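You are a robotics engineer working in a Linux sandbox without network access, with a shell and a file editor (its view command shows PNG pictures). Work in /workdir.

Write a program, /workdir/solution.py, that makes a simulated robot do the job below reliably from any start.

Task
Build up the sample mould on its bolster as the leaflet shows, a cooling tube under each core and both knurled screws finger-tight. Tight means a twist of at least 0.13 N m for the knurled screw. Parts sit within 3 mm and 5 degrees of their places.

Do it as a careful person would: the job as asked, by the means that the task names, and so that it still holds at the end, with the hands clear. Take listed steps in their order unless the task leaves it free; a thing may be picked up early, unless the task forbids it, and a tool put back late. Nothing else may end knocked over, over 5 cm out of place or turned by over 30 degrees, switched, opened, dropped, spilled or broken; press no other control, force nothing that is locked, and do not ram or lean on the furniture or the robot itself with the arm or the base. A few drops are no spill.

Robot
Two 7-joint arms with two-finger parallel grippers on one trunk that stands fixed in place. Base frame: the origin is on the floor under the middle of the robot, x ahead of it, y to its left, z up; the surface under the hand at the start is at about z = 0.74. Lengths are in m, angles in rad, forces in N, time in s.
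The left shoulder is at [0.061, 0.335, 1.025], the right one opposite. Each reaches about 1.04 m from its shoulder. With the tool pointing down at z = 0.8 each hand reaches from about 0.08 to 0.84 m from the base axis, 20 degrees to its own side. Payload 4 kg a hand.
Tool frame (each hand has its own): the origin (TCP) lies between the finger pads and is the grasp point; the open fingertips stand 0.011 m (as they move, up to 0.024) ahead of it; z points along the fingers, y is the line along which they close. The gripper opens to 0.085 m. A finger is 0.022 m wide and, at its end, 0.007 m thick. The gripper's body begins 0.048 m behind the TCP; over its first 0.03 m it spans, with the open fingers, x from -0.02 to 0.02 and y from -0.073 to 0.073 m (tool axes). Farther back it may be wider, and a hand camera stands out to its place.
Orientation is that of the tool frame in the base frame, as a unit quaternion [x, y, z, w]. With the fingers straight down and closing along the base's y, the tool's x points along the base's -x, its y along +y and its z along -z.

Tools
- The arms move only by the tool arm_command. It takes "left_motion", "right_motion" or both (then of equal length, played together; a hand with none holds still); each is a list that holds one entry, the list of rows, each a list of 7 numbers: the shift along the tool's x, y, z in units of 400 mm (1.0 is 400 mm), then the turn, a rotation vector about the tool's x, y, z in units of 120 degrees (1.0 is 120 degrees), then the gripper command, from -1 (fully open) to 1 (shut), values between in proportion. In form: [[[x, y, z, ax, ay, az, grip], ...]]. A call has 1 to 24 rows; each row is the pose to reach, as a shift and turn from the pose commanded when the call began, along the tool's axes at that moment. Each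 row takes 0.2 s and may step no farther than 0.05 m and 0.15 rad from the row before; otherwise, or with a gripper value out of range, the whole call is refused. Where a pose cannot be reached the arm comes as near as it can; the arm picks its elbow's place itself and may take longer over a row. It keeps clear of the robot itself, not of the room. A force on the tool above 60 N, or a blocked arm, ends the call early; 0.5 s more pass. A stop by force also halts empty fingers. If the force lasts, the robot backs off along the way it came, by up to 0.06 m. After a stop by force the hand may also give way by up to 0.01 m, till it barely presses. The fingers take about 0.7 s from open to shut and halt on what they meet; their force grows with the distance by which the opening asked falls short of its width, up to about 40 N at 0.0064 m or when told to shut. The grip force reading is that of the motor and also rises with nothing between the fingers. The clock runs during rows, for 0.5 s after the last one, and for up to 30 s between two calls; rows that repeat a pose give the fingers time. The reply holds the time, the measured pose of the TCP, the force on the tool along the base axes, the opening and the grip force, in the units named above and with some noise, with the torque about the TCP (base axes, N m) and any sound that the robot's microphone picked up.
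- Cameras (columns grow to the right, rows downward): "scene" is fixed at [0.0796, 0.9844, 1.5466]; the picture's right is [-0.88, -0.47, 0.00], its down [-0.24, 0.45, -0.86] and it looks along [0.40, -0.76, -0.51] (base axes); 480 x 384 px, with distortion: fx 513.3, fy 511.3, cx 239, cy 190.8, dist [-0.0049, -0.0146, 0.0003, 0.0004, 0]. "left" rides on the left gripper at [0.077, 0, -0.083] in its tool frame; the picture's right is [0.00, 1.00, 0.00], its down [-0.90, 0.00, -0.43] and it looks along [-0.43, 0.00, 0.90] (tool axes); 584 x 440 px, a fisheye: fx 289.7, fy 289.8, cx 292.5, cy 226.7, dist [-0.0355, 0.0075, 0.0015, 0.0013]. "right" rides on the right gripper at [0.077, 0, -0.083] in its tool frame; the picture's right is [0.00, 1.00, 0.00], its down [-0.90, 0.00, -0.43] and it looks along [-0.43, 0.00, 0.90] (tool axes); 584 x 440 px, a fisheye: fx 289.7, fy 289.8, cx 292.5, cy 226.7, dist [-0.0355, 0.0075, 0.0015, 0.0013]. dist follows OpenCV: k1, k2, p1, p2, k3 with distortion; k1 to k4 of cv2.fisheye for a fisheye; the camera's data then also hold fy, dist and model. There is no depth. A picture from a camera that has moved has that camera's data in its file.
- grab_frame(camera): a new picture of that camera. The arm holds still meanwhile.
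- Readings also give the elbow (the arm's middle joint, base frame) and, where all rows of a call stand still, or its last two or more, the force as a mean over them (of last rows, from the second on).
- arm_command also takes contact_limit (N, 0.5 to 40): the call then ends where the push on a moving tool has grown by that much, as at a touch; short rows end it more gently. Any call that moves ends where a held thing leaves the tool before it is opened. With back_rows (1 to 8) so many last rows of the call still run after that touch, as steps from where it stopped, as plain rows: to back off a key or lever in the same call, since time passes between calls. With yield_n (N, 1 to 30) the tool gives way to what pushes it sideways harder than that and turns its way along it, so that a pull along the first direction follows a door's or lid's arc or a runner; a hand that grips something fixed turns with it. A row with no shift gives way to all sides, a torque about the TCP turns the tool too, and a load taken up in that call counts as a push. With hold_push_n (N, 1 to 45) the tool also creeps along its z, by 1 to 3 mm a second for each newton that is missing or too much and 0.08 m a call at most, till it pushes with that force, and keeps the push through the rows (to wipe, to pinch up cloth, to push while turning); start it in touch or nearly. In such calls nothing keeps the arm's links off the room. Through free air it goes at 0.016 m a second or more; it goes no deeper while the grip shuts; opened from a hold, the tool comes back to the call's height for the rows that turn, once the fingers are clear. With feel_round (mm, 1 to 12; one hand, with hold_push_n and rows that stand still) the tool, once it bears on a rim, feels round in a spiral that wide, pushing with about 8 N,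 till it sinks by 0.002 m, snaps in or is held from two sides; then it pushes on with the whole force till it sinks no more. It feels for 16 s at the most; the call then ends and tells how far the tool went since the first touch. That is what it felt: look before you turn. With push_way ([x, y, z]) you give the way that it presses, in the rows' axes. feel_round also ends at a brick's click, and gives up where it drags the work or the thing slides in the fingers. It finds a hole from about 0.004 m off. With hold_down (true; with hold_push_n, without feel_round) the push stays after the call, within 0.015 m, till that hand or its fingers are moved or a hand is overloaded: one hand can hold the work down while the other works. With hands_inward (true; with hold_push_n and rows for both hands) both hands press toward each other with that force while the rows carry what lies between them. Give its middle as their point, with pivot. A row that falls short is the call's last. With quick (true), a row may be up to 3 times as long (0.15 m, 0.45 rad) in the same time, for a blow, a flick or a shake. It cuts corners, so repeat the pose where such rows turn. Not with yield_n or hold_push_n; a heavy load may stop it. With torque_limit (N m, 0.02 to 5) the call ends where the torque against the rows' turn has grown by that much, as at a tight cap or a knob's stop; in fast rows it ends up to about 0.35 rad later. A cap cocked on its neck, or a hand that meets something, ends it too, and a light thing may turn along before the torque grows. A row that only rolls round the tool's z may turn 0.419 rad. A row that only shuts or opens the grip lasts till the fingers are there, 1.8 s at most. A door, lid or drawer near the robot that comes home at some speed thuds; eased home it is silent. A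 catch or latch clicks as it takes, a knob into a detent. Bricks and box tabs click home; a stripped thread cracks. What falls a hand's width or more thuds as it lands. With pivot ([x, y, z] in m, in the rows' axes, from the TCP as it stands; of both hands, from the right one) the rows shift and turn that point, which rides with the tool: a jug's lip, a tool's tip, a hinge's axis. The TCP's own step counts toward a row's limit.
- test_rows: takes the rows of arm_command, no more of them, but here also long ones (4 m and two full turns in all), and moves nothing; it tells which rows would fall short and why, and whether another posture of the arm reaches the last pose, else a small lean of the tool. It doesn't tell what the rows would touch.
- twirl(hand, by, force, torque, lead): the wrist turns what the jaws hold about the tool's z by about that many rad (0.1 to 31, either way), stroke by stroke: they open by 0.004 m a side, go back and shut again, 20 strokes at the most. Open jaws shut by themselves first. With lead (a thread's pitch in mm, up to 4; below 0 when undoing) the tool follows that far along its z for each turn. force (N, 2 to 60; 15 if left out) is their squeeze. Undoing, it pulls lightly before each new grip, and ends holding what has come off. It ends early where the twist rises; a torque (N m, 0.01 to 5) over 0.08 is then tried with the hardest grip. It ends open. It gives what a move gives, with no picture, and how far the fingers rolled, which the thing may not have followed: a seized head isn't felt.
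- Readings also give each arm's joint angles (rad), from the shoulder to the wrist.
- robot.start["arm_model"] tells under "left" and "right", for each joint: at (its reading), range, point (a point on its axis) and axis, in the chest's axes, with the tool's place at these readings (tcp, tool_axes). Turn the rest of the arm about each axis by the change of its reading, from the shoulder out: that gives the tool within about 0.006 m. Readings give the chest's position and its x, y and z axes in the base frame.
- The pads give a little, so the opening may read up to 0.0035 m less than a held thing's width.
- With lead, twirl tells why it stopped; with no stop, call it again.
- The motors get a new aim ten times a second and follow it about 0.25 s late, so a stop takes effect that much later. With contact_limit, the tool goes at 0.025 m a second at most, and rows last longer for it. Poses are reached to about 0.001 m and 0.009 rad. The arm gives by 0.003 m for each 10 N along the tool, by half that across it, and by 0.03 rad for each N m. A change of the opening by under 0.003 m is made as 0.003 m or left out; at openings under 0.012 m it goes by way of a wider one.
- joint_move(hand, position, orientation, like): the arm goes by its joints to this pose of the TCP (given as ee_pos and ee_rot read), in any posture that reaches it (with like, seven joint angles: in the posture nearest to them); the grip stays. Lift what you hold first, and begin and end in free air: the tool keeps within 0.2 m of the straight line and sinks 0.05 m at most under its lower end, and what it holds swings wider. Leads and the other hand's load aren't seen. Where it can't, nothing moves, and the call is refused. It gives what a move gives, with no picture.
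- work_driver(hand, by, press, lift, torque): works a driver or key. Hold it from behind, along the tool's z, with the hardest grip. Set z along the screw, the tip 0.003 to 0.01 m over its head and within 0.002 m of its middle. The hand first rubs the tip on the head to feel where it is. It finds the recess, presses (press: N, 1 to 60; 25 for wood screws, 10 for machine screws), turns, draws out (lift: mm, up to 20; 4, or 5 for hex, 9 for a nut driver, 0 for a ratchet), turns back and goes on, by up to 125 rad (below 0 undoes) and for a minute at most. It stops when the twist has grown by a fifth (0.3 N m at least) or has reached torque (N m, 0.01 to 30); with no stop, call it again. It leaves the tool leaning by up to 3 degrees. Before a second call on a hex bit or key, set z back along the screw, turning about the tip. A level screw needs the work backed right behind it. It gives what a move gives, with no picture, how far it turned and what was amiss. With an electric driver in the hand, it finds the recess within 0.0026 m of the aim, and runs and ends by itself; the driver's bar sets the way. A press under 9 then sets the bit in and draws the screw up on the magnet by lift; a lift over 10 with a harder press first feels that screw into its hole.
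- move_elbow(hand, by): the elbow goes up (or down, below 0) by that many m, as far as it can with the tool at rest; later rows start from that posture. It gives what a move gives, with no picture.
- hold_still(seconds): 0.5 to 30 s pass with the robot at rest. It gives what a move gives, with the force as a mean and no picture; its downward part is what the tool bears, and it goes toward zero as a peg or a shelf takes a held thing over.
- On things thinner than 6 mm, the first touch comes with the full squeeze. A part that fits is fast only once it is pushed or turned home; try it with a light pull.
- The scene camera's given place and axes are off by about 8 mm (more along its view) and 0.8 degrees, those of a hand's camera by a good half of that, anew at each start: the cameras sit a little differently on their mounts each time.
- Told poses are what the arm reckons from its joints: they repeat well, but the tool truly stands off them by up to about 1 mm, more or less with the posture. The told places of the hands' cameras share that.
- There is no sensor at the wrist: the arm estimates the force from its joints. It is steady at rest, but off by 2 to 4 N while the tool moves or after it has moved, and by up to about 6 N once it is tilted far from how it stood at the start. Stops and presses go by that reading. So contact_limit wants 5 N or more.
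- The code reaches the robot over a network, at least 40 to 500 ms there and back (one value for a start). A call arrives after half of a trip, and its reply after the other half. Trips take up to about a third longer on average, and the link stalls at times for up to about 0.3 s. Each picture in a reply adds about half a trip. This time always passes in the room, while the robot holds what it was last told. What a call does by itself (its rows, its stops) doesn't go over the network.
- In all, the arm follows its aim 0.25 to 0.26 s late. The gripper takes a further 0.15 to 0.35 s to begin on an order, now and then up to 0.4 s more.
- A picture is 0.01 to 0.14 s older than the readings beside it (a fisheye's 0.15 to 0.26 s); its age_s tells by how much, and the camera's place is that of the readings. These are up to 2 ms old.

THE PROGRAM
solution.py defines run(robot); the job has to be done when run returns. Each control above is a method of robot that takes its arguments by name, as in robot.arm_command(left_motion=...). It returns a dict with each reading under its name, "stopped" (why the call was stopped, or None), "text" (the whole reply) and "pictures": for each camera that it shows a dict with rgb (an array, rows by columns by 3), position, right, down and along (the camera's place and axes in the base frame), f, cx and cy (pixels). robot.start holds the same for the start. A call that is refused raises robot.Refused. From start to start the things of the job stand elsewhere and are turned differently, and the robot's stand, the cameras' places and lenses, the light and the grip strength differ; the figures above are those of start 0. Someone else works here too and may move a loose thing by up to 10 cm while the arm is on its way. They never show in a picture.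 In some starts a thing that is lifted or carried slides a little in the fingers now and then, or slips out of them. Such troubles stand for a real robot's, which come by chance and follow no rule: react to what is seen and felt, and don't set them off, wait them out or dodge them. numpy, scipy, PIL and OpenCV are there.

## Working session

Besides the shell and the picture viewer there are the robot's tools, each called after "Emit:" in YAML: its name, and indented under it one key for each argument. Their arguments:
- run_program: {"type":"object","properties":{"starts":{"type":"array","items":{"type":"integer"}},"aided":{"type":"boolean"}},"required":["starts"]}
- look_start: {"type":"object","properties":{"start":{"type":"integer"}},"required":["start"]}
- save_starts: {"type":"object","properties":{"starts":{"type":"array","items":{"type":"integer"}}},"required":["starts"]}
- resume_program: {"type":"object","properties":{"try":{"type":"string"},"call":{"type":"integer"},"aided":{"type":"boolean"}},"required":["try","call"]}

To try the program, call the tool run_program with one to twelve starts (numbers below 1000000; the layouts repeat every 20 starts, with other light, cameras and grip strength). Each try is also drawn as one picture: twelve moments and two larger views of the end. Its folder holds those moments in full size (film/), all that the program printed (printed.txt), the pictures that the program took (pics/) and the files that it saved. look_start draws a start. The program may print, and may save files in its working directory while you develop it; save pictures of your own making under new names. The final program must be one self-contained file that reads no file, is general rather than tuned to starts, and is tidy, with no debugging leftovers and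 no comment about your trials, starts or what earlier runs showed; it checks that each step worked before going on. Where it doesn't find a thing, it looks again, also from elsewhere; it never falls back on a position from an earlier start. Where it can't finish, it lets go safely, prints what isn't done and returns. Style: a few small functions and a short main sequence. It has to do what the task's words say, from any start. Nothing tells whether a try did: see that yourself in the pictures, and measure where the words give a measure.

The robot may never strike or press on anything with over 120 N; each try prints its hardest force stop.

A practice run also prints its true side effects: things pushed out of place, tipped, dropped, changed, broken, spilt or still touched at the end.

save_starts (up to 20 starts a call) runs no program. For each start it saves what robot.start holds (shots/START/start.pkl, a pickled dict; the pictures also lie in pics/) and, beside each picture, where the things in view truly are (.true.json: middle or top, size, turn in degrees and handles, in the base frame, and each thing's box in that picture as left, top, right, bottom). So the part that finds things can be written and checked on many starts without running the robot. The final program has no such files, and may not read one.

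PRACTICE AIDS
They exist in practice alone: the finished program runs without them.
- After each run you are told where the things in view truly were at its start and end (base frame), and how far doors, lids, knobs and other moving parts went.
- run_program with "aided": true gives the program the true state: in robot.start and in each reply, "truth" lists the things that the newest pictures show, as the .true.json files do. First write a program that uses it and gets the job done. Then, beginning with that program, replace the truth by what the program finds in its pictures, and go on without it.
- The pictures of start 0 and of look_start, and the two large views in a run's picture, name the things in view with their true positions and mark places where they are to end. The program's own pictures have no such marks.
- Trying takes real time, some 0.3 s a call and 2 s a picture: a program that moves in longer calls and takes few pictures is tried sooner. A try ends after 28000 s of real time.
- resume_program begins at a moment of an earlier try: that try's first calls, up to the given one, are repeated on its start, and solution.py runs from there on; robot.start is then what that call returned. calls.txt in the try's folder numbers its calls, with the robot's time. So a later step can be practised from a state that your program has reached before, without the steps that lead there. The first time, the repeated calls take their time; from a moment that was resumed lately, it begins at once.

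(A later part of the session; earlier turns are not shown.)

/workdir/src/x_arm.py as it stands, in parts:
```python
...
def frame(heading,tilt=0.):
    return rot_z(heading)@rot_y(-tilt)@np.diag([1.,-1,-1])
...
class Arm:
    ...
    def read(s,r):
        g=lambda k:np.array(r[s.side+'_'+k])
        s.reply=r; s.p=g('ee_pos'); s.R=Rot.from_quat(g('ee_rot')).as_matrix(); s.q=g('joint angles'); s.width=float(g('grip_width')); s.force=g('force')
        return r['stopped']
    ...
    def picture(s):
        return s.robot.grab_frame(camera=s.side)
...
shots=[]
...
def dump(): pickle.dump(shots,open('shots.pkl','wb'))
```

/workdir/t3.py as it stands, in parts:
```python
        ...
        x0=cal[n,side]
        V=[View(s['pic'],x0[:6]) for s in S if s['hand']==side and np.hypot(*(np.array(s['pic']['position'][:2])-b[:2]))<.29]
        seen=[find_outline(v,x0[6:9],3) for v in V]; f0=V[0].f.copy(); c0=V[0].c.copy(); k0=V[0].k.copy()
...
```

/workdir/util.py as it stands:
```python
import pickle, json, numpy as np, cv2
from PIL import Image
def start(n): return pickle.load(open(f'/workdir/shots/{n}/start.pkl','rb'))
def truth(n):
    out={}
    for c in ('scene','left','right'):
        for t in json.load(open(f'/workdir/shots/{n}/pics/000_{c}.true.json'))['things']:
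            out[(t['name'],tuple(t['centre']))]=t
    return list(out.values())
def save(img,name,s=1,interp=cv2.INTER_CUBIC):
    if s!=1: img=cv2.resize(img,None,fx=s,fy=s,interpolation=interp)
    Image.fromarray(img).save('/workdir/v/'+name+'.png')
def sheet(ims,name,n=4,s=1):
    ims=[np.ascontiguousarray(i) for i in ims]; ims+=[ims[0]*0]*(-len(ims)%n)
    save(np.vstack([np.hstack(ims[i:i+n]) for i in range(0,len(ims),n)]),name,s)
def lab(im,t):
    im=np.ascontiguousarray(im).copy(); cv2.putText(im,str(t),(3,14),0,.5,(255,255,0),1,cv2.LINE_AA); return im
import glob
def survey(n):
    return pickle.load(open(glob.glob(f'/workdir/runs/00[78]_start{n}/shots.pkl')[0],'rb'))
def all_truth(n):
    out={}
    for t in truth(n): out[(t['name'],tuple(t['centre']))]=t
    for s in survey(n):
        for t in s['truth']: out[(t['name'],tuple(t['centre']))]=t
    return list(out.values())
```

View /workdir/v/a.png

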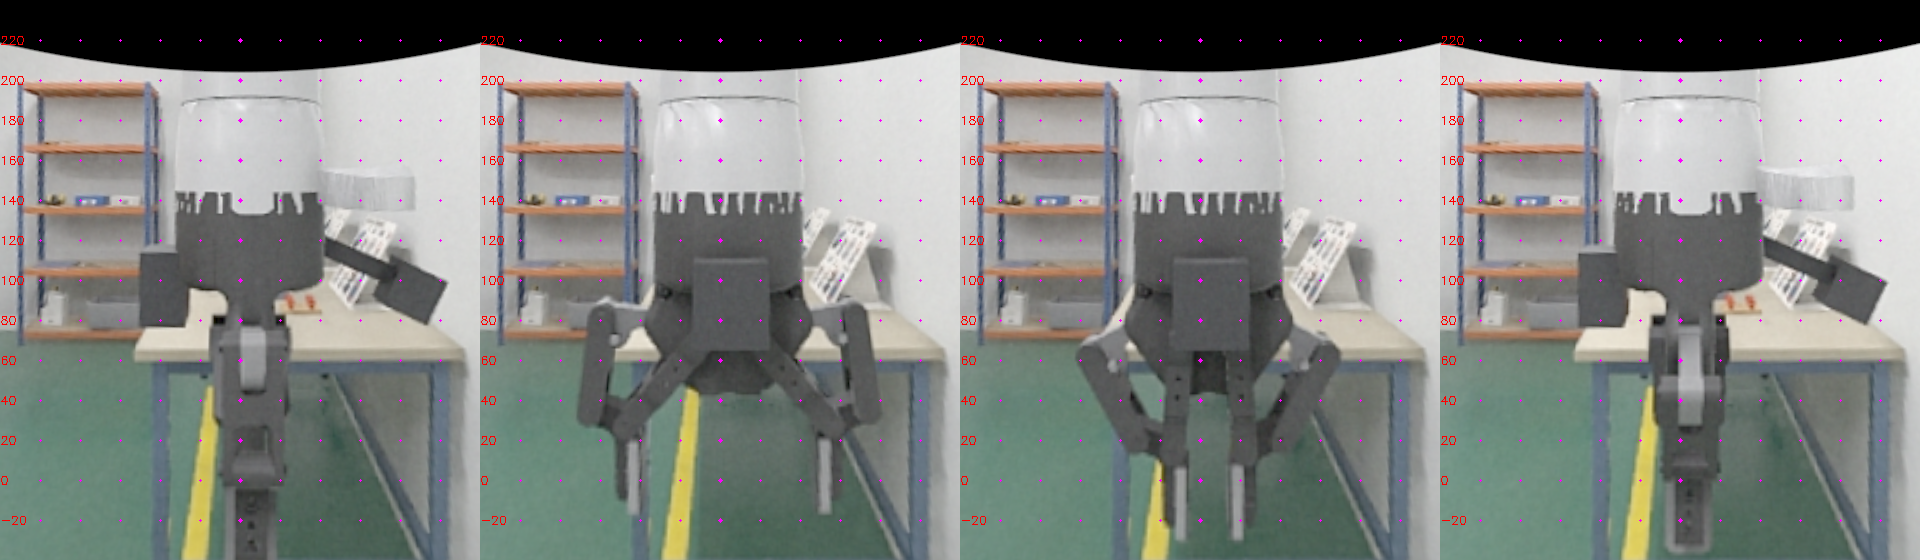

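```bash
cd /workdir; cat > src/p1_model.py <<'EOF'
"""Builds up the sample mould on its bolster, in the order of the leaflet.

The hand cameras are calibrated on the bolster and then survey the bench.  Each part is looked at
again from close by, gripped in a way that clears its neighbours, eased into its seat and checked.
Lengths are in metres and angles in radians; the tables of shapes are in millimetres.
"""
from dataclasses import dataclass
from itertools import product

import cv2
import numpy as np
from scipy import ndimage
from scipy.optimize import least_squares
from scipy.spatial.transform import Rotation

# ------------------------------------------------------------------ shapes

MM = 1e-3
UP = np.array([0., 0., 1.])
TABLE, PLATE, DECK = .74, .754, .792            # heights of bench, base plate and bolster top
BLOCK = np.array([.075, .115])                  # half size of the bolster
BENCH = np.array([[-.225, -.6], [.4, .6]])      # where things may lie, from the bolster's middle
WARM, PALE, DARK = range(3)                     # colour classes
POCKETS = [(x, y) for x in (.0355, -.0355) for y in (.045, -.045)]
ROWS = [(.0355, 0.), (-.0355, 0.)]
KEEPER = np.array([.072, .022])                 # half size of a keeper bar
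KEEPER_HOLES = [(-.045, .0135), (0., .0055), (.045, .0135)]


@dataclass
class Kind:
    title: str
    colour: int
    profile: list       # (radius, height) from the foot up
    bore: float         # radius of the hole in its top
    width: float        # across the place where it is gripped
    tips: float         # height of the fingertips on it when it is upright
    rests: list         # slopes of its axis (degrees) when it lies on its side
    seats: list         # places on the bolster
    rim: float          # height over the bolster top at which its foot first meets a rim
    home: float         # height of its foot over the bolster top when it is seated

    def __post_init__(self):
        for name in ('profile', 'bore', 'width', 'tips', 'rim', 'home'):
            setattr(self, name, np.array(getattr(self, name)) * MM)
        self.radius, self.height = self.profile.max(0)

    def radius_at(self, height):
        return np.interp(height, self.profile[:, 1], self.profile[:, 0], left=0, right=0)


def pillar(title, r, seat):
    profile = [(r, 0), (r, 24), (r + 3, 24), (r + 3, 27), (r, 27), (r, 80), (r - 2, 88)]
    return Kind(title, PALE, profile, 0, 2 * r, 50, [-3], [seat], 0, -24)


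KINDS = {
    'tube': Kind('cooling tube', WARM, [(5, 0), (5, 14), (6.5, 14), (6.5, 16), (5, 17.5), (5, 49), (4, 50)],
                 3, 10, 29, [-2.5], POCKETS, -10, -24),
    'puller': Kind('sprue puller', WARM, [(7, 0), (7, 24), (9, 24), (9, 47), (8, 48)],
                   2.7, 18, 29, [0], [(0., 0.)], 0, -24),
    'core': Kind('core', PALE, [(16, 0), (16, 10), (12.7, 10), (12.7, 49), (11, 51)],
                 0, 25.5, 21, [-5], POCKETS, 26, -10),
    'keeper': Kind('keeper bar', DARK, [(22, 0), (22, 12)], 0, 44, 1.5, [], ROWS, 41, 0),
    'screw': Kind('knurled screw', PALE, [(4, 0), (5, 1), (5, 19), (10, 19), (10, 30), (9, 31)],
                  0, 20, 22, [0, 17], ROWS, 12, 0),
    'ring': Kind('stripper ring', WARM, [(20, 0), (20, 12)], 13.5, 40, 1.5, [], POCKETS, 41, 12),
    'thick': pillar('thick guide pillar', 10, (.0475, .095)),
    'thin': pillar('thin guide pillar', 8, (-.0475, -.095)),
}


def ramp(x, zero, one):
    return np.clip((x - zero) / (one - zero), 0, 1)


def rot_y(a):
    c, s = np.cos(a), np.sin(a)
    return np.array([[c, 0, s], [0, 1, 0], [-s, 0, c]])


def rot_z(a):
    c, s = np.cos(a), np.sin(a)
    return np.array([[c, -s, 0], [s, c, 0], [0, 0, 1]])


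def bearing(v):
    return np.arctan2(v[1], v[0])


def placed(pose, xy, z):
    """Points given in the flat frame pose = (x, y, yaw), at height z, in the base frame."""
    xy = np.asarray(xy, float) @ rot_z(pose[2])[:2, :2].T + pose[:2]
    return np.concatenate([xy, np.full(xy.shape[:-1] + (1,), z)], -1)


def box_distance(x, y, half_x, half_y):
    a, b = abs(x) - half_x, abs(y) - half_y
    return np.hypot(np.maximum(a, 0), np.maximum(b, 0)) + np.minimum(np.maximum(a, b), 0)


@dataclass
class Pose:
    p: np.ndarray
    R: np.ndarray

    def __matmul__(self, other):
        return Pose(self.p + self.R @ other.p, self.R @ other.R)

    def inverse(self):
        return Pose(-self.R.T @ self.p, self.R.T)

    def apply(self, points):
        return points @ self.R.T + self.p

    def raised(self, dz):
        return Pose(self.p + dz * UP, self.R)


@dataclass(eq=False)
class Part:
    """The pose's origin is the middle of the foot, its z the axis, its x along a keeper bar."""
    name: str
    pose: Pose

    @property
    def kind(self):
        return KINDS[self.name]

    @property
    def axis(self):
        return self.pose.R[:, 2]

    @property
    def lying(self):
        return self.axis[2] < .9

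    @property
    def middle(self):
        return self.at(self.kind.height / 2)

    def at(self, height):
        return self.pose.p + height * self.axis

    def solids(self):
        """Rounded boxes that stand on the floor: x, y, yaw, half x, half y, rounding, top."""
        if self.name == 'keeper':
            return [(*self.pose.p[:2], bearing(self.pose.R[:, 0]), *KEEPER, 0, self.at(self.kind.height)[2])]
        out = []
        for (r0, h0), (r1, h1) in zip(self.kind.profile, self.kind.profile[1:]):
            r, middle = max(r0, r1), self.at((h0 + h1) / 2)
            if h1 - h0 > 1.5 * MM and self.lying:
                out.append((*middle[:2], bearing(self.axis), (h1 - h0) / 2, r, 0, middle[2] + r))
            elif h1 - h0 > 1.5 * MM:
                out.append((*middle[:2], 0, 0, 0, r, self.at(h1 + MM)[2]))
        return out


def standing(name, xy, yaw=0., floor=TABLE):
    return Part(name, Pose(np.array([*xy[:2], floor]), rot_z(yaw)))


def lying(name, xy, yaw, slope=0., floor=TABLE):
    """A part on its side with its middle over xy and its top end toward yaw."""
    kind = KINDS[name]
    r, h = kind.profile.T
    R = rot_z(yaw) @ rot_y(np.pi / 2 - slope)
    z = floor + np.max(r * np.cos(slope) - (h - kind.height / 2) * np.sin(slope))
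    return Part(name, Pose(np.array([*xy[:2], z]) - R[:, 2] * kind.height / 2, R))


def bolster_solids(pose):
    boxes = [((0, 0), *BLOCK, 0, DECK), ((0, 0), .083, .145, 0, PLATE)]
    boxes += [((x, y), 0, 0, .01, PLATE + .01) for x in (.045, -.045) for y in (.129, -.129)]
    boxes += [((-.082, y), .004, 0, .007, .779) for y in (.078, -.078)]
    return [(*placed(pose, xy, 0)[:2], pose[2], *size) for xy, *size in boxes]


def leaflet_solids(pose):
    """The leaning leaflet as a flight of steps; pose is the middle of its lower edge."""
    return [(*placed(pose, (.11 + x / 2, 0), 0)[:2], pose[2], .11 - x / 2, .212, 0, TABLE + 2 * x + .02)
            for x in np.arange(0, .135, .01)]


def distances(points, solids, upward=1.):
    """Signed distance of each point to the nearest solid; height counts 'upward' times."""
    x, y, yaw, half_x, half_y, rounding, top = np.array(solids).T[..., None]
    dx, dy, c, s = points[:, 0] - x, points[:, 1] - y, np.cos(yaw), np.sin(yaw)
    side = box_distance(c * dx + s * dy, c * dy - s * dx, half_x, half_y) - rounding
    return box_distance(side + 1, (points[:, 2] - top) * upward + 1, 1, 1).min(0)


EOF
cat > src/p2_vision.py <<'EOF'
# ------------------------------------------------------------------ seeing

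CELL = .0015        # grid of the maps of the bench


def sample(image, uv):
    flat = np.float32(uv).reshape(-1, uv.shape[-2], 2)
    return cv2.remap(image, flat, None, cv2.INTER_LINEAR).reshape(uv.shape[:-1] + image.shape[2:])


def grid(low, high, step, z):
    x, y = np.meshgrid(np.arange(low[0], high[0], step), np.arange(low[1], high[1], step), indexing='ij')
    return np.stack([x, y, np.full_like(x, z)], -1)


class View:
    """A picture of a hand camera; mount corrects its told pose (shift and turn, camera axes)."""

    def __init__(self, picture, mount=np.zeros(6), fingers_open=True):
        self.rgb = np.float32(picture['rgb'])
        axes = np.array([picture['right'], picture['down'], picture['along']]).T
        self.told = Pose(np.array(picture['position']), Rotation.from_matrix(axes).as_matrix())
        self.focal = np.array([picture['f'], picture['fy']])
        self.centre = np.array([picture['cx'], picture['cy']])
        self.dist = picture['dist']
        self.remount(mount)
        v, u = np.indices(self.rgb.shape[:2]) - self.centre[::-1, None, None]
        between_fingers = fingers_open & (abs(u) < 80) & (v < 175)
        self.clear = np.float32(((v < 40) | between_fingers) & (np.hypot(u, v) < 292))

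    def remount(self, mount):
        self.pose = self.told @ Pose(mount[:3], Rotation.from_rotvec(mount[3:6]).as_matrix())
        return self

    def project(self, points):
        q = (points - self.pose.p) @ self.pose.R
        r = np.hypot(q[..., 0], q[..., 1]) + 1e-12
        angle = np.arctan2(r, q[..., 2])
        bent = angle * np.polyval([*self.dist[::-1], 1], angle * angle)
        return q[..., :2] * (bent / r)[..., None] * self.focal + self.centre

    def normals(self, points, tangents):
        """Unit vectors in the picture across the edges that run along the tangents."""
        t = self.project(points + MM * tangents) - self.project(points)
        return t[:, ::-1] * [1, -1] / (np.linalg.norm(t, axis=1, keepdims=True) + 1e-9)

    def cover(self, corners):
        """Mask of the convex body with these corners."""
        share = np.linspace(0, 1, 12)[:, None, None, None]
        points = (corners[:, None] * share + corners * (1 - share)).reshape(-1, 3)
        points = points[(points - self.pose.p) @ self.pose.R[:, 2] > .01]
        mask = np.zeros(self.clear.shape, np.uint8)
        if len(points) > 2:
            cv2.fillConvexPoly(mask, cv2.convexHull(np.int32(self.project(points))), 1)
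        return cv2.dilate(mask, np.ones((3, 3)))

    def classify(self, bolster, leaflet=None):
        """Colour classes, judged against the green of the bench, and where they can be told."""
        log = np.log(cv2.GaussianBlur(self.rgb, (0, 0), .6) + 8)
        tint = np.dstack([log[..., 0] - log[..., 1], log[..., 2] - log[..., 1], log[..., 1]])
        bench = grid(*(BENCH * .95 + bolster[:2]), .005, TABLE)
        uv = self.project(bench)
        seen = sample(tint, uv)[(sample(self.clear, uv) > .99) & (np.linalg.norm(bench - self.pose.p, axis=-1) < .5)]
        green = seen[seen[:, 0] < -.14]
        red, blue, light = np.moveaxis(tint - (np.median(green, 0) if len(green) else [-.3, -.11, 5]), -1, 0)
        grey = ramp(red, .1, .22) * ramp(blue, -.04, .04) * ramp(blue, .34, .26)
        warm = ramp(red, .04, .16) * ramp(blue, -.04, -.16)
        self.classes = np.float32(np.dstack([warm, grey * ramp(light, -.3, -.05), grey * ramp(light, -.1, -.25)]))
        corners = BLOCK * list(product((1, -1), repeat=2))
        bare = 1 - self.cover(np.vstack([placed(bolster, corners, z) for z in (PLATE, DECK)]))
        self.telling = np.float32(self.clear * np.maximum(bare, warm))
        if leaflet is not None:
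            ends = [placed(leaflet, [(x, .212), (x, -.212)], z) for x, z in ((0, TABLE), (.14, 1.01), (.2, TABLE))]
            self.telling *= 1 - self.cover(np.vstack(ends))
        return self


def spot_bolster(views):
    """Rough pose of the bolster from its pattern of holes, and how well that fits (0 to 1)."""
    holes = [(*KINDS[name].seats[0], KINDS[name].profile[0, 0], 1) for name in ('puller', 'thick', 'thin')]
    holes += [(*xy, .0055, 1) for xy in ROWS] + [(*xy, .0165, .5) for xy in POCKETS]
    area, patch = grid((.15, -.55), (1., .55), .003, DECK), grid((-.069, -.108), (.07, .109), .003, 0)
    best = 0., None
    for view in views:
        image = sample(np.log(view.rgb[..., ::2].mean(-1) + 10), view.project(area))
        for yaw in np.radians(np.arange(-30, 31, 3)):
            u, v, _ = np.moveaxis(patch @ rot_z(yaw), -1, 0)
            pattern = -sum(depth * ramp(np.hypot(u - x, v - y), r + .002, r - .002) for x, y, r, depth in holes)
            score = cv2.matchTemplate(image, np.float32(pattern), cv2.TM_CCOEFF_NORMED)
            at = np.unravel_index(score.argmax(), score.shape)
            if score[at] > best[0]:
                best = score[at], np.r_[(area[at] - patch[0, 0])[:2], yaw]
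    return best


def trace_outline(view, bolster, reach):
    """Points of the bolster's upper edge, where they show within reach pixels, and their normals."""
    corners = BLOCK * [(1, 1), (-1, 1), (-1, -1), (1, -1)]
    sides = np.roll(corners, -1, 0) - corners
    xy = (corners[:, None] + np.linspace(.05, .95, 24)[:, None] * sides[:, None]).reshape(-1, 2)
    points = placed(bolster, xy, DECK)
    normals = -view.normals(points, placed([0, 0, bolster[2]], np.repeat(sides, 24, 0), 0))
    steps = np.arange(-reach - 2, reach + 2.1, .25)
    lines = view.project(points)[:, None] + steps[:, None] * normals[:, None]
    fall = -4 * ndimage.gaussian_filter1d(sample(view.rgb[..., ::2].min(-1), lines), 3, order=1)
    peak = fall[:, 8:-8].argmax(1) + 8
    a, b, c = (fall[np.arange(len(xy)), peak + k] for k in (-2, 0, 2))
    offset = steps[peak] + .25 * np.clip((a - c) / (a - 2 * b + c - 1e-6), -2, 2)
    good = (b > 6) & (sample(view.clear, lines).min(1) > .99)
    return xy[good], (view.project(points) + offset[:, None] * normals)[good], normals[good]


def calibrate(views, bolster):
    """A camera's mount error and the bolster's pose from views of it, with the misfit in pixels."""
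    def misfit(x):
        errors = [np.sum((view.remount(x).project(placed(x[6:9], xy, DECK)) - uv) * normals, 1) + bloom
                  for view, (xy, uv, normals), bloom in zip(views, traces, x[9:])]
        return np.concatenate(errors + [x[:3] / .01, x[3:6] / .03, x[9:] * 2])

    x = np.r_[np.zeros(6), bolster, np.zeros(len(views))]
    for reach in (14, 6, 3, 2):
        traces = [trace_outline(view.remount(x), x[6:9], reach) for view in views]
        x = least_squares(misfit, x, loss='cauchy', f_scale=reach / 6, x_scale='jac').x
    return x[:6], x[6:9], np.median(abs(misfit(x)))


def level_map(views, low, high, z):
    """What the views agree to see at height z: the grid, and one map for each colour class."""
    points = grid(low, high, CELL, z)
    total, weight = np.zeros(points.shape, np.float32), np.zeros(points.shape[:2], np.float32)
    for view in views:
        off = np.hypot(*np.moveaxis(points - view.pose.p, -1, 0)[:2]) / (1.3 * (view.pose.p[2] - z))
        for window in ndimage.find_objects(np.uint8(off < 1)):
            uv = view.project(points[window])
            share = np.float32(sample(view.telling, uv) * ramp(off[window], 1, .5))
            total[window] += sample(view.classes, uv) * share[..., None]
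            weight[window] += share
    return points, cv2.split(total / (weight[..., None] + .05))


def match_shape(points, image, shape, size, yaws, least):
    """Places (score, x, y, yaw) where the map is full inside a shape and empty just around it."""
    half = int(size / CELL) + 6
    cells = (np.moveaxis(np.indices((2 * half + 1,) * 2), 0, -1) - half) * CELL
    best, turn = np.full(image.shape, -1, np.float32), np.zeros(image.shape)
    for yaw in np.radians(yaws):
        d = shape(*np.moveaxis(cells @ rot_z(yaw)[:2, :2], -1, 0))
        inner, outer = ramp(d, 0, -CELL), ramp(d, 0, CELL) * ramp(d, .005 + CELL, .005)
        kernel = np.float32(inner / inner.sum() - outer / outer.sum())
        score = cv2.filter2D(image, -1, kernel, borderType=cv2.BORDER_CONSTANT)
        turn[score > best] = yaw
        best = np.maximum(best, score)
    peaks = (best > least) & (best == cv2.dilate(best, np.ones((9, 9))))
    return sorted(zip(best[peaks], *points[peaks].T[:2], turn[peaks]), reverse=True)


def spot_leaflet(views, bolster):
    """Pose of the middle of the leaflet's lower edge, or None."""
    points, maps = level_map(views, bolster[:2] + (.05, -.45), bolster[:2] + (.42, .45), TABLE)
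    found = match_shape(points, maps[PALE], lambda x, y: np.where(x > .01, 1, box_distance(x - .1, y, .11, .21)),
                        .215, range(-30, 31, 2), .5)
    return np.r_[placed(found[0][1:], (-.01, 0), 0)[:2], found[0][3]] if found else None


def spot_racks(views, low, high):
    """Solids of the wooden racks: the warm patches that are broader than any part."""
    points, maps = level_map(views, low, high, TABLE + .02)
    disc = cv2.getStructuringElement(cv2.MORPH_ELLIPSE, (19, 19))
    wood = cv2.morphologyEx(np.uint8(ndimage.binary_fill_holes(maps[WARM] > .5)), cv2.MORPH_OPEN, disc)
    racks = []
    for outline in cv2.findContours(wood, cv2.RETR_EXTERNAL, cv2.CHAIN_APPROX_NONE)[0]:
        centre, size, angle = cv2.minAreaRect(outline[:, 0, ::-1].copy())
        half = (np.array(size) + 1) * CELL / 2
        if half.max() > .06:
            racks.append((*(points[0, 0, :2] + np.array(centre) * CELL), np.radians(angle), *half, 0, TABLE + .021))
    return racks


def plan_shape(name, on_side):
    """Signed distance to the outline of a part as it shows from above."""
    kind = KINDS[name]
    if name == 'keeper':
        return lambda x, y: np.max([box_distance(x, y, *KEEPER)] + [r - np.hypot(x - c, y) for c, r in KEEPER_HOLES], 0)
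    if on_side:
        shown = .8 if kind.colour == PALE else 1        # the flanks of bright steel mirror the bench
        return lambda x, y: np.maximum(abs(y) - shown * kind.radius_at(x + kind.height / 2), abs(x) - kind.height / 2)
    outer, inner = kind.radius_at(kind.height - MM), kind.bore if name == 'ring' else -1
    return lambda x, y: np.maximum(np.hypot(x, y) - outer, inner - np.hypot(x, y))


def spot_parts(views, low, high, names):
    """Guesses (score, part), best first, at upright and lying parts of these kinds."""
    levels = {z: level_map(views, low, high, TABLE + z) for z in (.01, .024, .05, .088)}
    guesses = []
    for name in names:
        kind = KINDS[name]
        ways = [(False, TABLE, kind.height, range(0, 180, 4) if name == 'keeper' else [0])]
        ways += [(True, TABLE, kind.radius, range(0, 360, 12))] * bool(kind.rests)
        ways += [(True, PLATE, kind.radius, range(0, 360, 12))] * (name == 'screw')
        for on_side, floor, height, yaws in ways:
            points, maps = levels[min(levels, key=lambda z: abs(TABLE + z - floor - height))]
            size = .076 if name == 'keeper' else max(kind.radius, kind.height / 2 * on_side)
            for score, *xy, yaw in match_shape(points, maps[kind.colour], plan_shape(name, on_side), size, yaws, .3):
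                guesses.append((score, lying(name, xy, yaw, floor=floor) if on_side else standing(name, xy, yaw)))
    return sorted(guesses, key=lambda guess: -guess[0])


EOF
cat > t10.py <<'EOF'
import time
for f in ('p1_model','p2_vision'): exec(open(f'src/{f}.py').read())
from util import *
from collections import defaultdict
import sys
cal=pickle.load(open('cal.pkl','rb')); out={}
for n in range(20):
    S=survey(n); b=cal[n,'left'][6:9]; t=time.time()
    V=[View(s['pic'],cal[n,s['hand']][:6]).classify(b) for s in S if s['tag']=='survey']
    lf=spot_leaflet(V,b)
    for v in V: v.classify(b,lf)
    lo,hi=BENCH+b[:2]+[[-.03,-.02],[0,.02]]
    racks=spot_racks(V,lo,hi); g=spot_parts(V,lo,hi,KINDS)
    out[n]=b,lf,racks,[(s,p.name,p.pose.p,p.pose.R) for s,p in g]
    print(n,(lf-b).round(3),[((np.array(r[:2])-b[:2]).round(3).tolist(),np.round(r[2:5],3).tolist()) for r in racks],round(time.time()-t,1))
pickle.dump(out,open('cand.pkl','wb'))
x=calibrate([View(s['pic']) for s in S if s['hand']=='left'][2:],S[0]['b']); print(x,cal[19,'left'][:9])
EOF
python t10.py
```

```text
0 [ 0.171  0.028 -0.106] [([-0.122, 0.3], [1.571, 0.095, 0.022]), ([-0.122, -0.297], [1.571, 0.122, 0.025])] 11.0
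1 [ 0.184 -0.057  0.035] [([-0.122, 0.299], [1.571, 0.096, 0.022]), ([-0.121, -0.296], [1.571, 0.121, 0.024])] 9.6
2 [ 0.177 -0.051  0.107] [([-0.121, 0.298], [1.571, 0.097, 0.022]), ([-0.119, -0.297], [1.571, 0.122, 0.024])] 8.4
3 [ 0.159  0.012 -0.032] [([-0.122, 0.299], [1.571, 0.096, 0.022]), ([-0.12, -0.296], [1.571, 0.121, 0.025])] 11.7
4 [ 0.19  -0.063  0.105] [([-0.122, 0.3], [1.571, 0.095, 0.022]), ([-0.121, -0.298], [1.571, 0.122, 0.024])] 9.4
5 [0.201 0.041 0.106] [([-0.121, 0.298], [1.571, 0.095, 0.022]), ([-0.12, -0.297], [0.01, 0.025, 0.122])] 7.9
6 [ 0.207 -0.012 -0.033] [([-0.122, 0.3], [1.571, 0.095, 0.022]), ([-0.121, -0.299], [1.571, 0.121, 0.024])] 9.4
7 [ 0.187 -0.055  0.102] [([-0.122, 0.299], [1.571, 0.095, 0.022]), ([-0.121, -0.297], [1.571, 0.122, 0.024])] 8.1
8 [ 0.192  0.016 -0.105] [([-0.122, 0.299], [1.571, 0.096, 0.022]), ([-0.122, -0.298], [1.571, 0.121, 0.023])] 10.9
9 [0.164 0.097 0.001] [([-0.121, 0.299], [1.571, 0.096, 0.022]), ([-0.121, -0.299], [1.571, 0.118, 0.024])] 10.3
10 [ 0.174 -0.044  0.034] [([-0.122, 0.298], [1.571, 0.095, 0.022]), ([-0.121, -0.299], [1.571, 0.121, 0.024])] 8.2
11 [0.201 0.017 0.105] [([-0.122, 0.3], [1.571, 0.094, 0.022]), ([-0.121, -0.3], [1.571, 0.119, 0.024])] 8.9
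12 [ 0.18  -0.088 -0.036] [([-0.121, 0.3], [1.571, 0.095, 0.022]), ([-0.121, -0.299], [1.571, 0.119, 0.023])] 11.1
13 [ 0.175 -0.056 -0.067] [([-0.122, 0.3], [1.571, 0.095, 0.022]), ([-0.122, -0.295], [1.571, 0.122, 0.024])] 8.2
14 [ 0.171  0.067 -0.142] [([-0.122, 0.299], [0.016, 0.022, 0.095]), ([-0.124, -0.296], [1.571, 0.121, 0.024])] 8.7
15 [ 0.192 -0.     0.177] [([-0.122, 0.3], [1.571, 0.095, 0.022]), ([-0.122, -0.297], [1.571, 0.122, 0.025])] 8.2
16 [ 0.181 -0.053 -0.106] [([-0.093, 0.284], [0.347, 0.022, 0.096]), ([-0.121, -0.298], [1.571, 0.122, 0.024])] 8.0
17 [ 0.183  0.    -0.034] [([-0.122, 0.299], [1.571, 0.095, 0.022]), ([-0.123, -0.297], [0.01, 0.024, 0.122])] 8.4
18 [ 0.199 -0.06   0.104] [([-0.122, 0.3], [1.571, 0.095, 0.022]), ([-0.122, -0.3], [1.571, 0.119, 0.024])] 8.2
19 [ 0.178  0.103 -0.104] [([-0.122, 0.3], [1.571, 0.095, 0.022]), ([-0.123, -0.295], [1.571, 0.12, 0.023])] 8.0
(array([ 0.0007084 , -0.00097105,  0.00063845, -0.01121641,  0.0099887 ,
       -0.00321153]), array([5.69571355e-01, 3.00708958e-02, 2.20512649e-04]), np.float64(0.15717824843967965)) [ 1.17592928e-03 -6.26355309e-04  8.32569012e-04 -9.77992389e-03
  8.42031195e-03 -3.28908611e-03  5.69552820e-01  3.00938197e-02
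 -5.51019702e-04]
```

```bash
cd /workdir; ls src; cat > t11.py <<'EOF'
for f in ('p1_model','p2_vision'): exec(open(f'src/{f}.py').read())
from util import *
from collections import defaultdict
C=pickle.load(open('cand.pkl','rb'))
NM={'brass cooling tube':'tube','mould core':'core','bronze stripper ring':'ring','keeper bar':'keeper','copper sprue puller':'puller','thick guide pillar':'thick','thin guide pillar':'thin','knurled screw':'screw'}
acc=defaultdict(list); rej=defaultdict(list); err=defaultdict(list)
for n,(b,lf,racks,G) in C.items():
    fixed=bolster_solids(b)+leaflet_solids(lf)+racks; got=[]; T=all_truth(n)
    for s,name,p,R in G:
        P=Part(name,Pose(p,R)); m=P.middle; rel=m[:2]-b[:2]
        if (rel<BENCH[0]).any() or (rel>BENCH[1]).any(): continue
        if distances(m[None],fixed)[0]<.002: continue
        if any(distances(np.r_[m[:2],.741][None],q.solids())[0]<.006 for q in got): continue
        if sum(q.name==name for q in got)>=len(P.kind.seats): rej[name,P.lying].append((round(float(s),2),n)); continue
        got.append(P); acc[name,P.lying].append((round(float(s),2),n))
        ts=[np.array(t['centre']) for t in T if NM[t['name']]==name]
        if len(ts)==len(P.kind.seats) or (ts and min(np.linalg.norm(t-m) for t in ts)<.02):
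            e=min(np.linalg.norm(t-m) for t in ts); err[name].append(e*1e3)
            if e>.004: print('BAD',n,name,P.lying,round(s,2),rel.round(3),round(e,3))
    if len(got)<19: print(n,'missing',[k for k in KINDS if sum(q.name==k for q in got)<len(KINDS[k].seats)])
for k in sorted(set(acc)|set(rej)): print(k,len(acc[k]),'lowest',sorted(acc[k])[:4],'rejected',sorted(rej[k])[::-1][:3])
print({k:np.percentile(v,[50,100]).round(1) for k,v in err.items()})
EOF
python t11.py
cat > t12.py <<'EOF'
for f in ('p1_model','p2_vision'): exec(open(f'src/{f}.py').read())
from util import *
cal=pickle.load(open('cal.pkl','rb'))
n=6; S=survey(n); b=cal[n,'left'][6:9]
V=[View(s['pic'],cal[n,s['hand']][:6]).classify(b) for s in S]
def var(xy,half,zs):
    o=[]
    for z in zs:
        G=grid(b[:2]+xy-half,b[:2]+xy+half,.001,z); A=[]
        for v in V:
            uv=v.project(G)
            if sample(v.clear,uv).min()>.99 and np.hypot(*(v.pose.p[:2]-b[:2]-xy))<.25:
                g=sample(v.rgb.mean(-1),uv); A.append((g-g.mean())/g.std())
        o.append(np.mean(A,0).var())
    return round(zs[int(np.argmax(o))],4),len(A)
zs=np.arange(.745,.795,.001)
print('left rack',var(np.array([-.122,.3]),np.array([.014,.085]),zs),'right rack',var(np.array([-.122,-.3]),np.array([.016,.11]),zs))
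v=[v for v in V if v.pose.p[0]<b[0]-.1]
ims=[]
for k in (2,11+2):
  v=View(S[k]['pic'],cal[n,S[k]['hand']][:6]); ims.append(np.uint8(v.rgb))
S3=pickle.load(open('runs/003_start0/shots.pkl','rb')); b0,fix=pickle.load(open('ba0.pkl','rb')); b0=cal[0,'right'][6:9]
ims=[]
for k in (24,23,22):
    v=View(S3[k]['pic'],cal[0,'right'][:6]); im=cv2.resize(np.uint8(v.rgb),None,fx=3,fy=3,interpolation=cv2.INTER_CUBIC)
    for x,y,yaw,hx,hy,r,top in bolster_solids(b0):
        a=np.linspace(0,2*np.pi,200); c=np.c_[np.cos(a),np.sin(a)]
        xy=np.clip(c*1.5*max(hx,hy),[-hx,-hy],[hx,hy])+r*c
        for u in v.project(placed(np.array([x,y,yaw]),xy,top)): cv2.circle(im,tuple(np.int32((u+.5)*3)),1,(255,0,255),-1)
    ims.append(im[{24:420,23:350,22:0}[k]:,950:1752][:520])
sheet(ims[:2],'a',2)
EOF
python t12.py
```

```text
p1_model.py
p2_vision.py
x_arm.py
x_cal.py
x_det.py
x_view.py
BAD 0 puller False 0.47 [-0.156  0.581] 0.781
BAD 9 screw False 0.6 [-0.004 -0.451] 0.008
BAD 9 ring False 0.59 [-0.138 -0.49 ] 0.005
BAD 9 puller False 0.48 [-0.15   0.583] 0.735
BAD 13 puller False 0.57 [0.081 0.028] 0.181
BAD 13 tube False 0.32 [-0.082 -0.043] 0.179
BAD 14 screw False 0.55 [-0.184 -0.185] 0.009
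BAD 14 ring False 0.44 [-0.159 -0.518] 0.004
('core', np.False_) 80 lowest [(0.57, 13), (0.57, 15), (0.57, 16), (0.58, 4)] rejected [(0.55, 12), (0.5, 17), (0.48, 8)]
('core', np.True_) 0 lowest [] rejected [(0.44, 14), (0.44, 6), (0.44, 5)]
('keeper', np.False_) 40 lowest [(0.75, 16), (0.76, 3), (0.76, 16), (0.76, 19)] rejected []
('puller', np.False_) 20 lowest [(0.41, 19), (0.42, 18), (0.44, 7), (0.45, 17)] rejected [(0.55, 13), (0.5, 2), (0.42, 0)]
('puller', np.True_) 0 lowest [] rejected [(0.4, 1), (0.38, 8), (0.38, 2)]
('ring', np.False_) 80 lowest [(0.41, 10), (0.44, 14), (0.46, 9), (0.47, 0)] rejected []
('screw', np.False_) 5 lowest [(0.55, 5), (0.55, 14), (0.58, 1), (0.6, 9)] rejected [(0.55, 12), (0.48, 8), (0.47, 19)]
('screw', np.True_) 35 lowest [(0.48, 18), (0.52, 2), (0.52, 19), (0.54, 13)] rejected [(0.48, 17), (0.48, 12), (0.47, 9)]
('thick', np.False_) 20 lowest [(0.69, 13), (0.75, 2), (0.76, 1), (0.81, 10)] rejected [(0.5, 19), (0.5, 8), (0.48, 17)]
('thick', np.True_) 0 lowest [] rejected [(0.37, 19), (0.37, 6), (0.37, 5)]
('thin', np.False_) 20 lowest [(0.69, 15), (0.74, 13), (0.78, 0), (0.8, 11)] rejected [(0.53, 10), (0.51, 17), (0.51, 14)]
('thin', np.True_) 0 lowest [] rejected [(0.38, 17), (0.37, 12), (0.35, 19)]
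('tube', np.False_) 79 lowest [(0.32, 13), (0.47, 12), (0.49, 14), (0.55, 14)] rejected [(0.54, 7), (0.44, 2), (0.39, 7)]
('tube', np.True_) 1 lowest [(0.7, 16)] rejected [(0.44, 1), (0.34, 2), (0.33, 10)]
{'keeper': array([1.4, 2.9]), 'thick': array([1.7, 3.4]), 'core': array([1.2, 2.7]), 'tube': array([  1.1, 179.2]), 'ring': array([2.1, 4.8]), 'puller': array([  2.2, 781. ]), 'thin': array([1.5, 2.7]), 'screw': array([3.5, 8.6])}
left rack (np.float64(0.76), 4) right rack (np.float64(0.758), 2)
```

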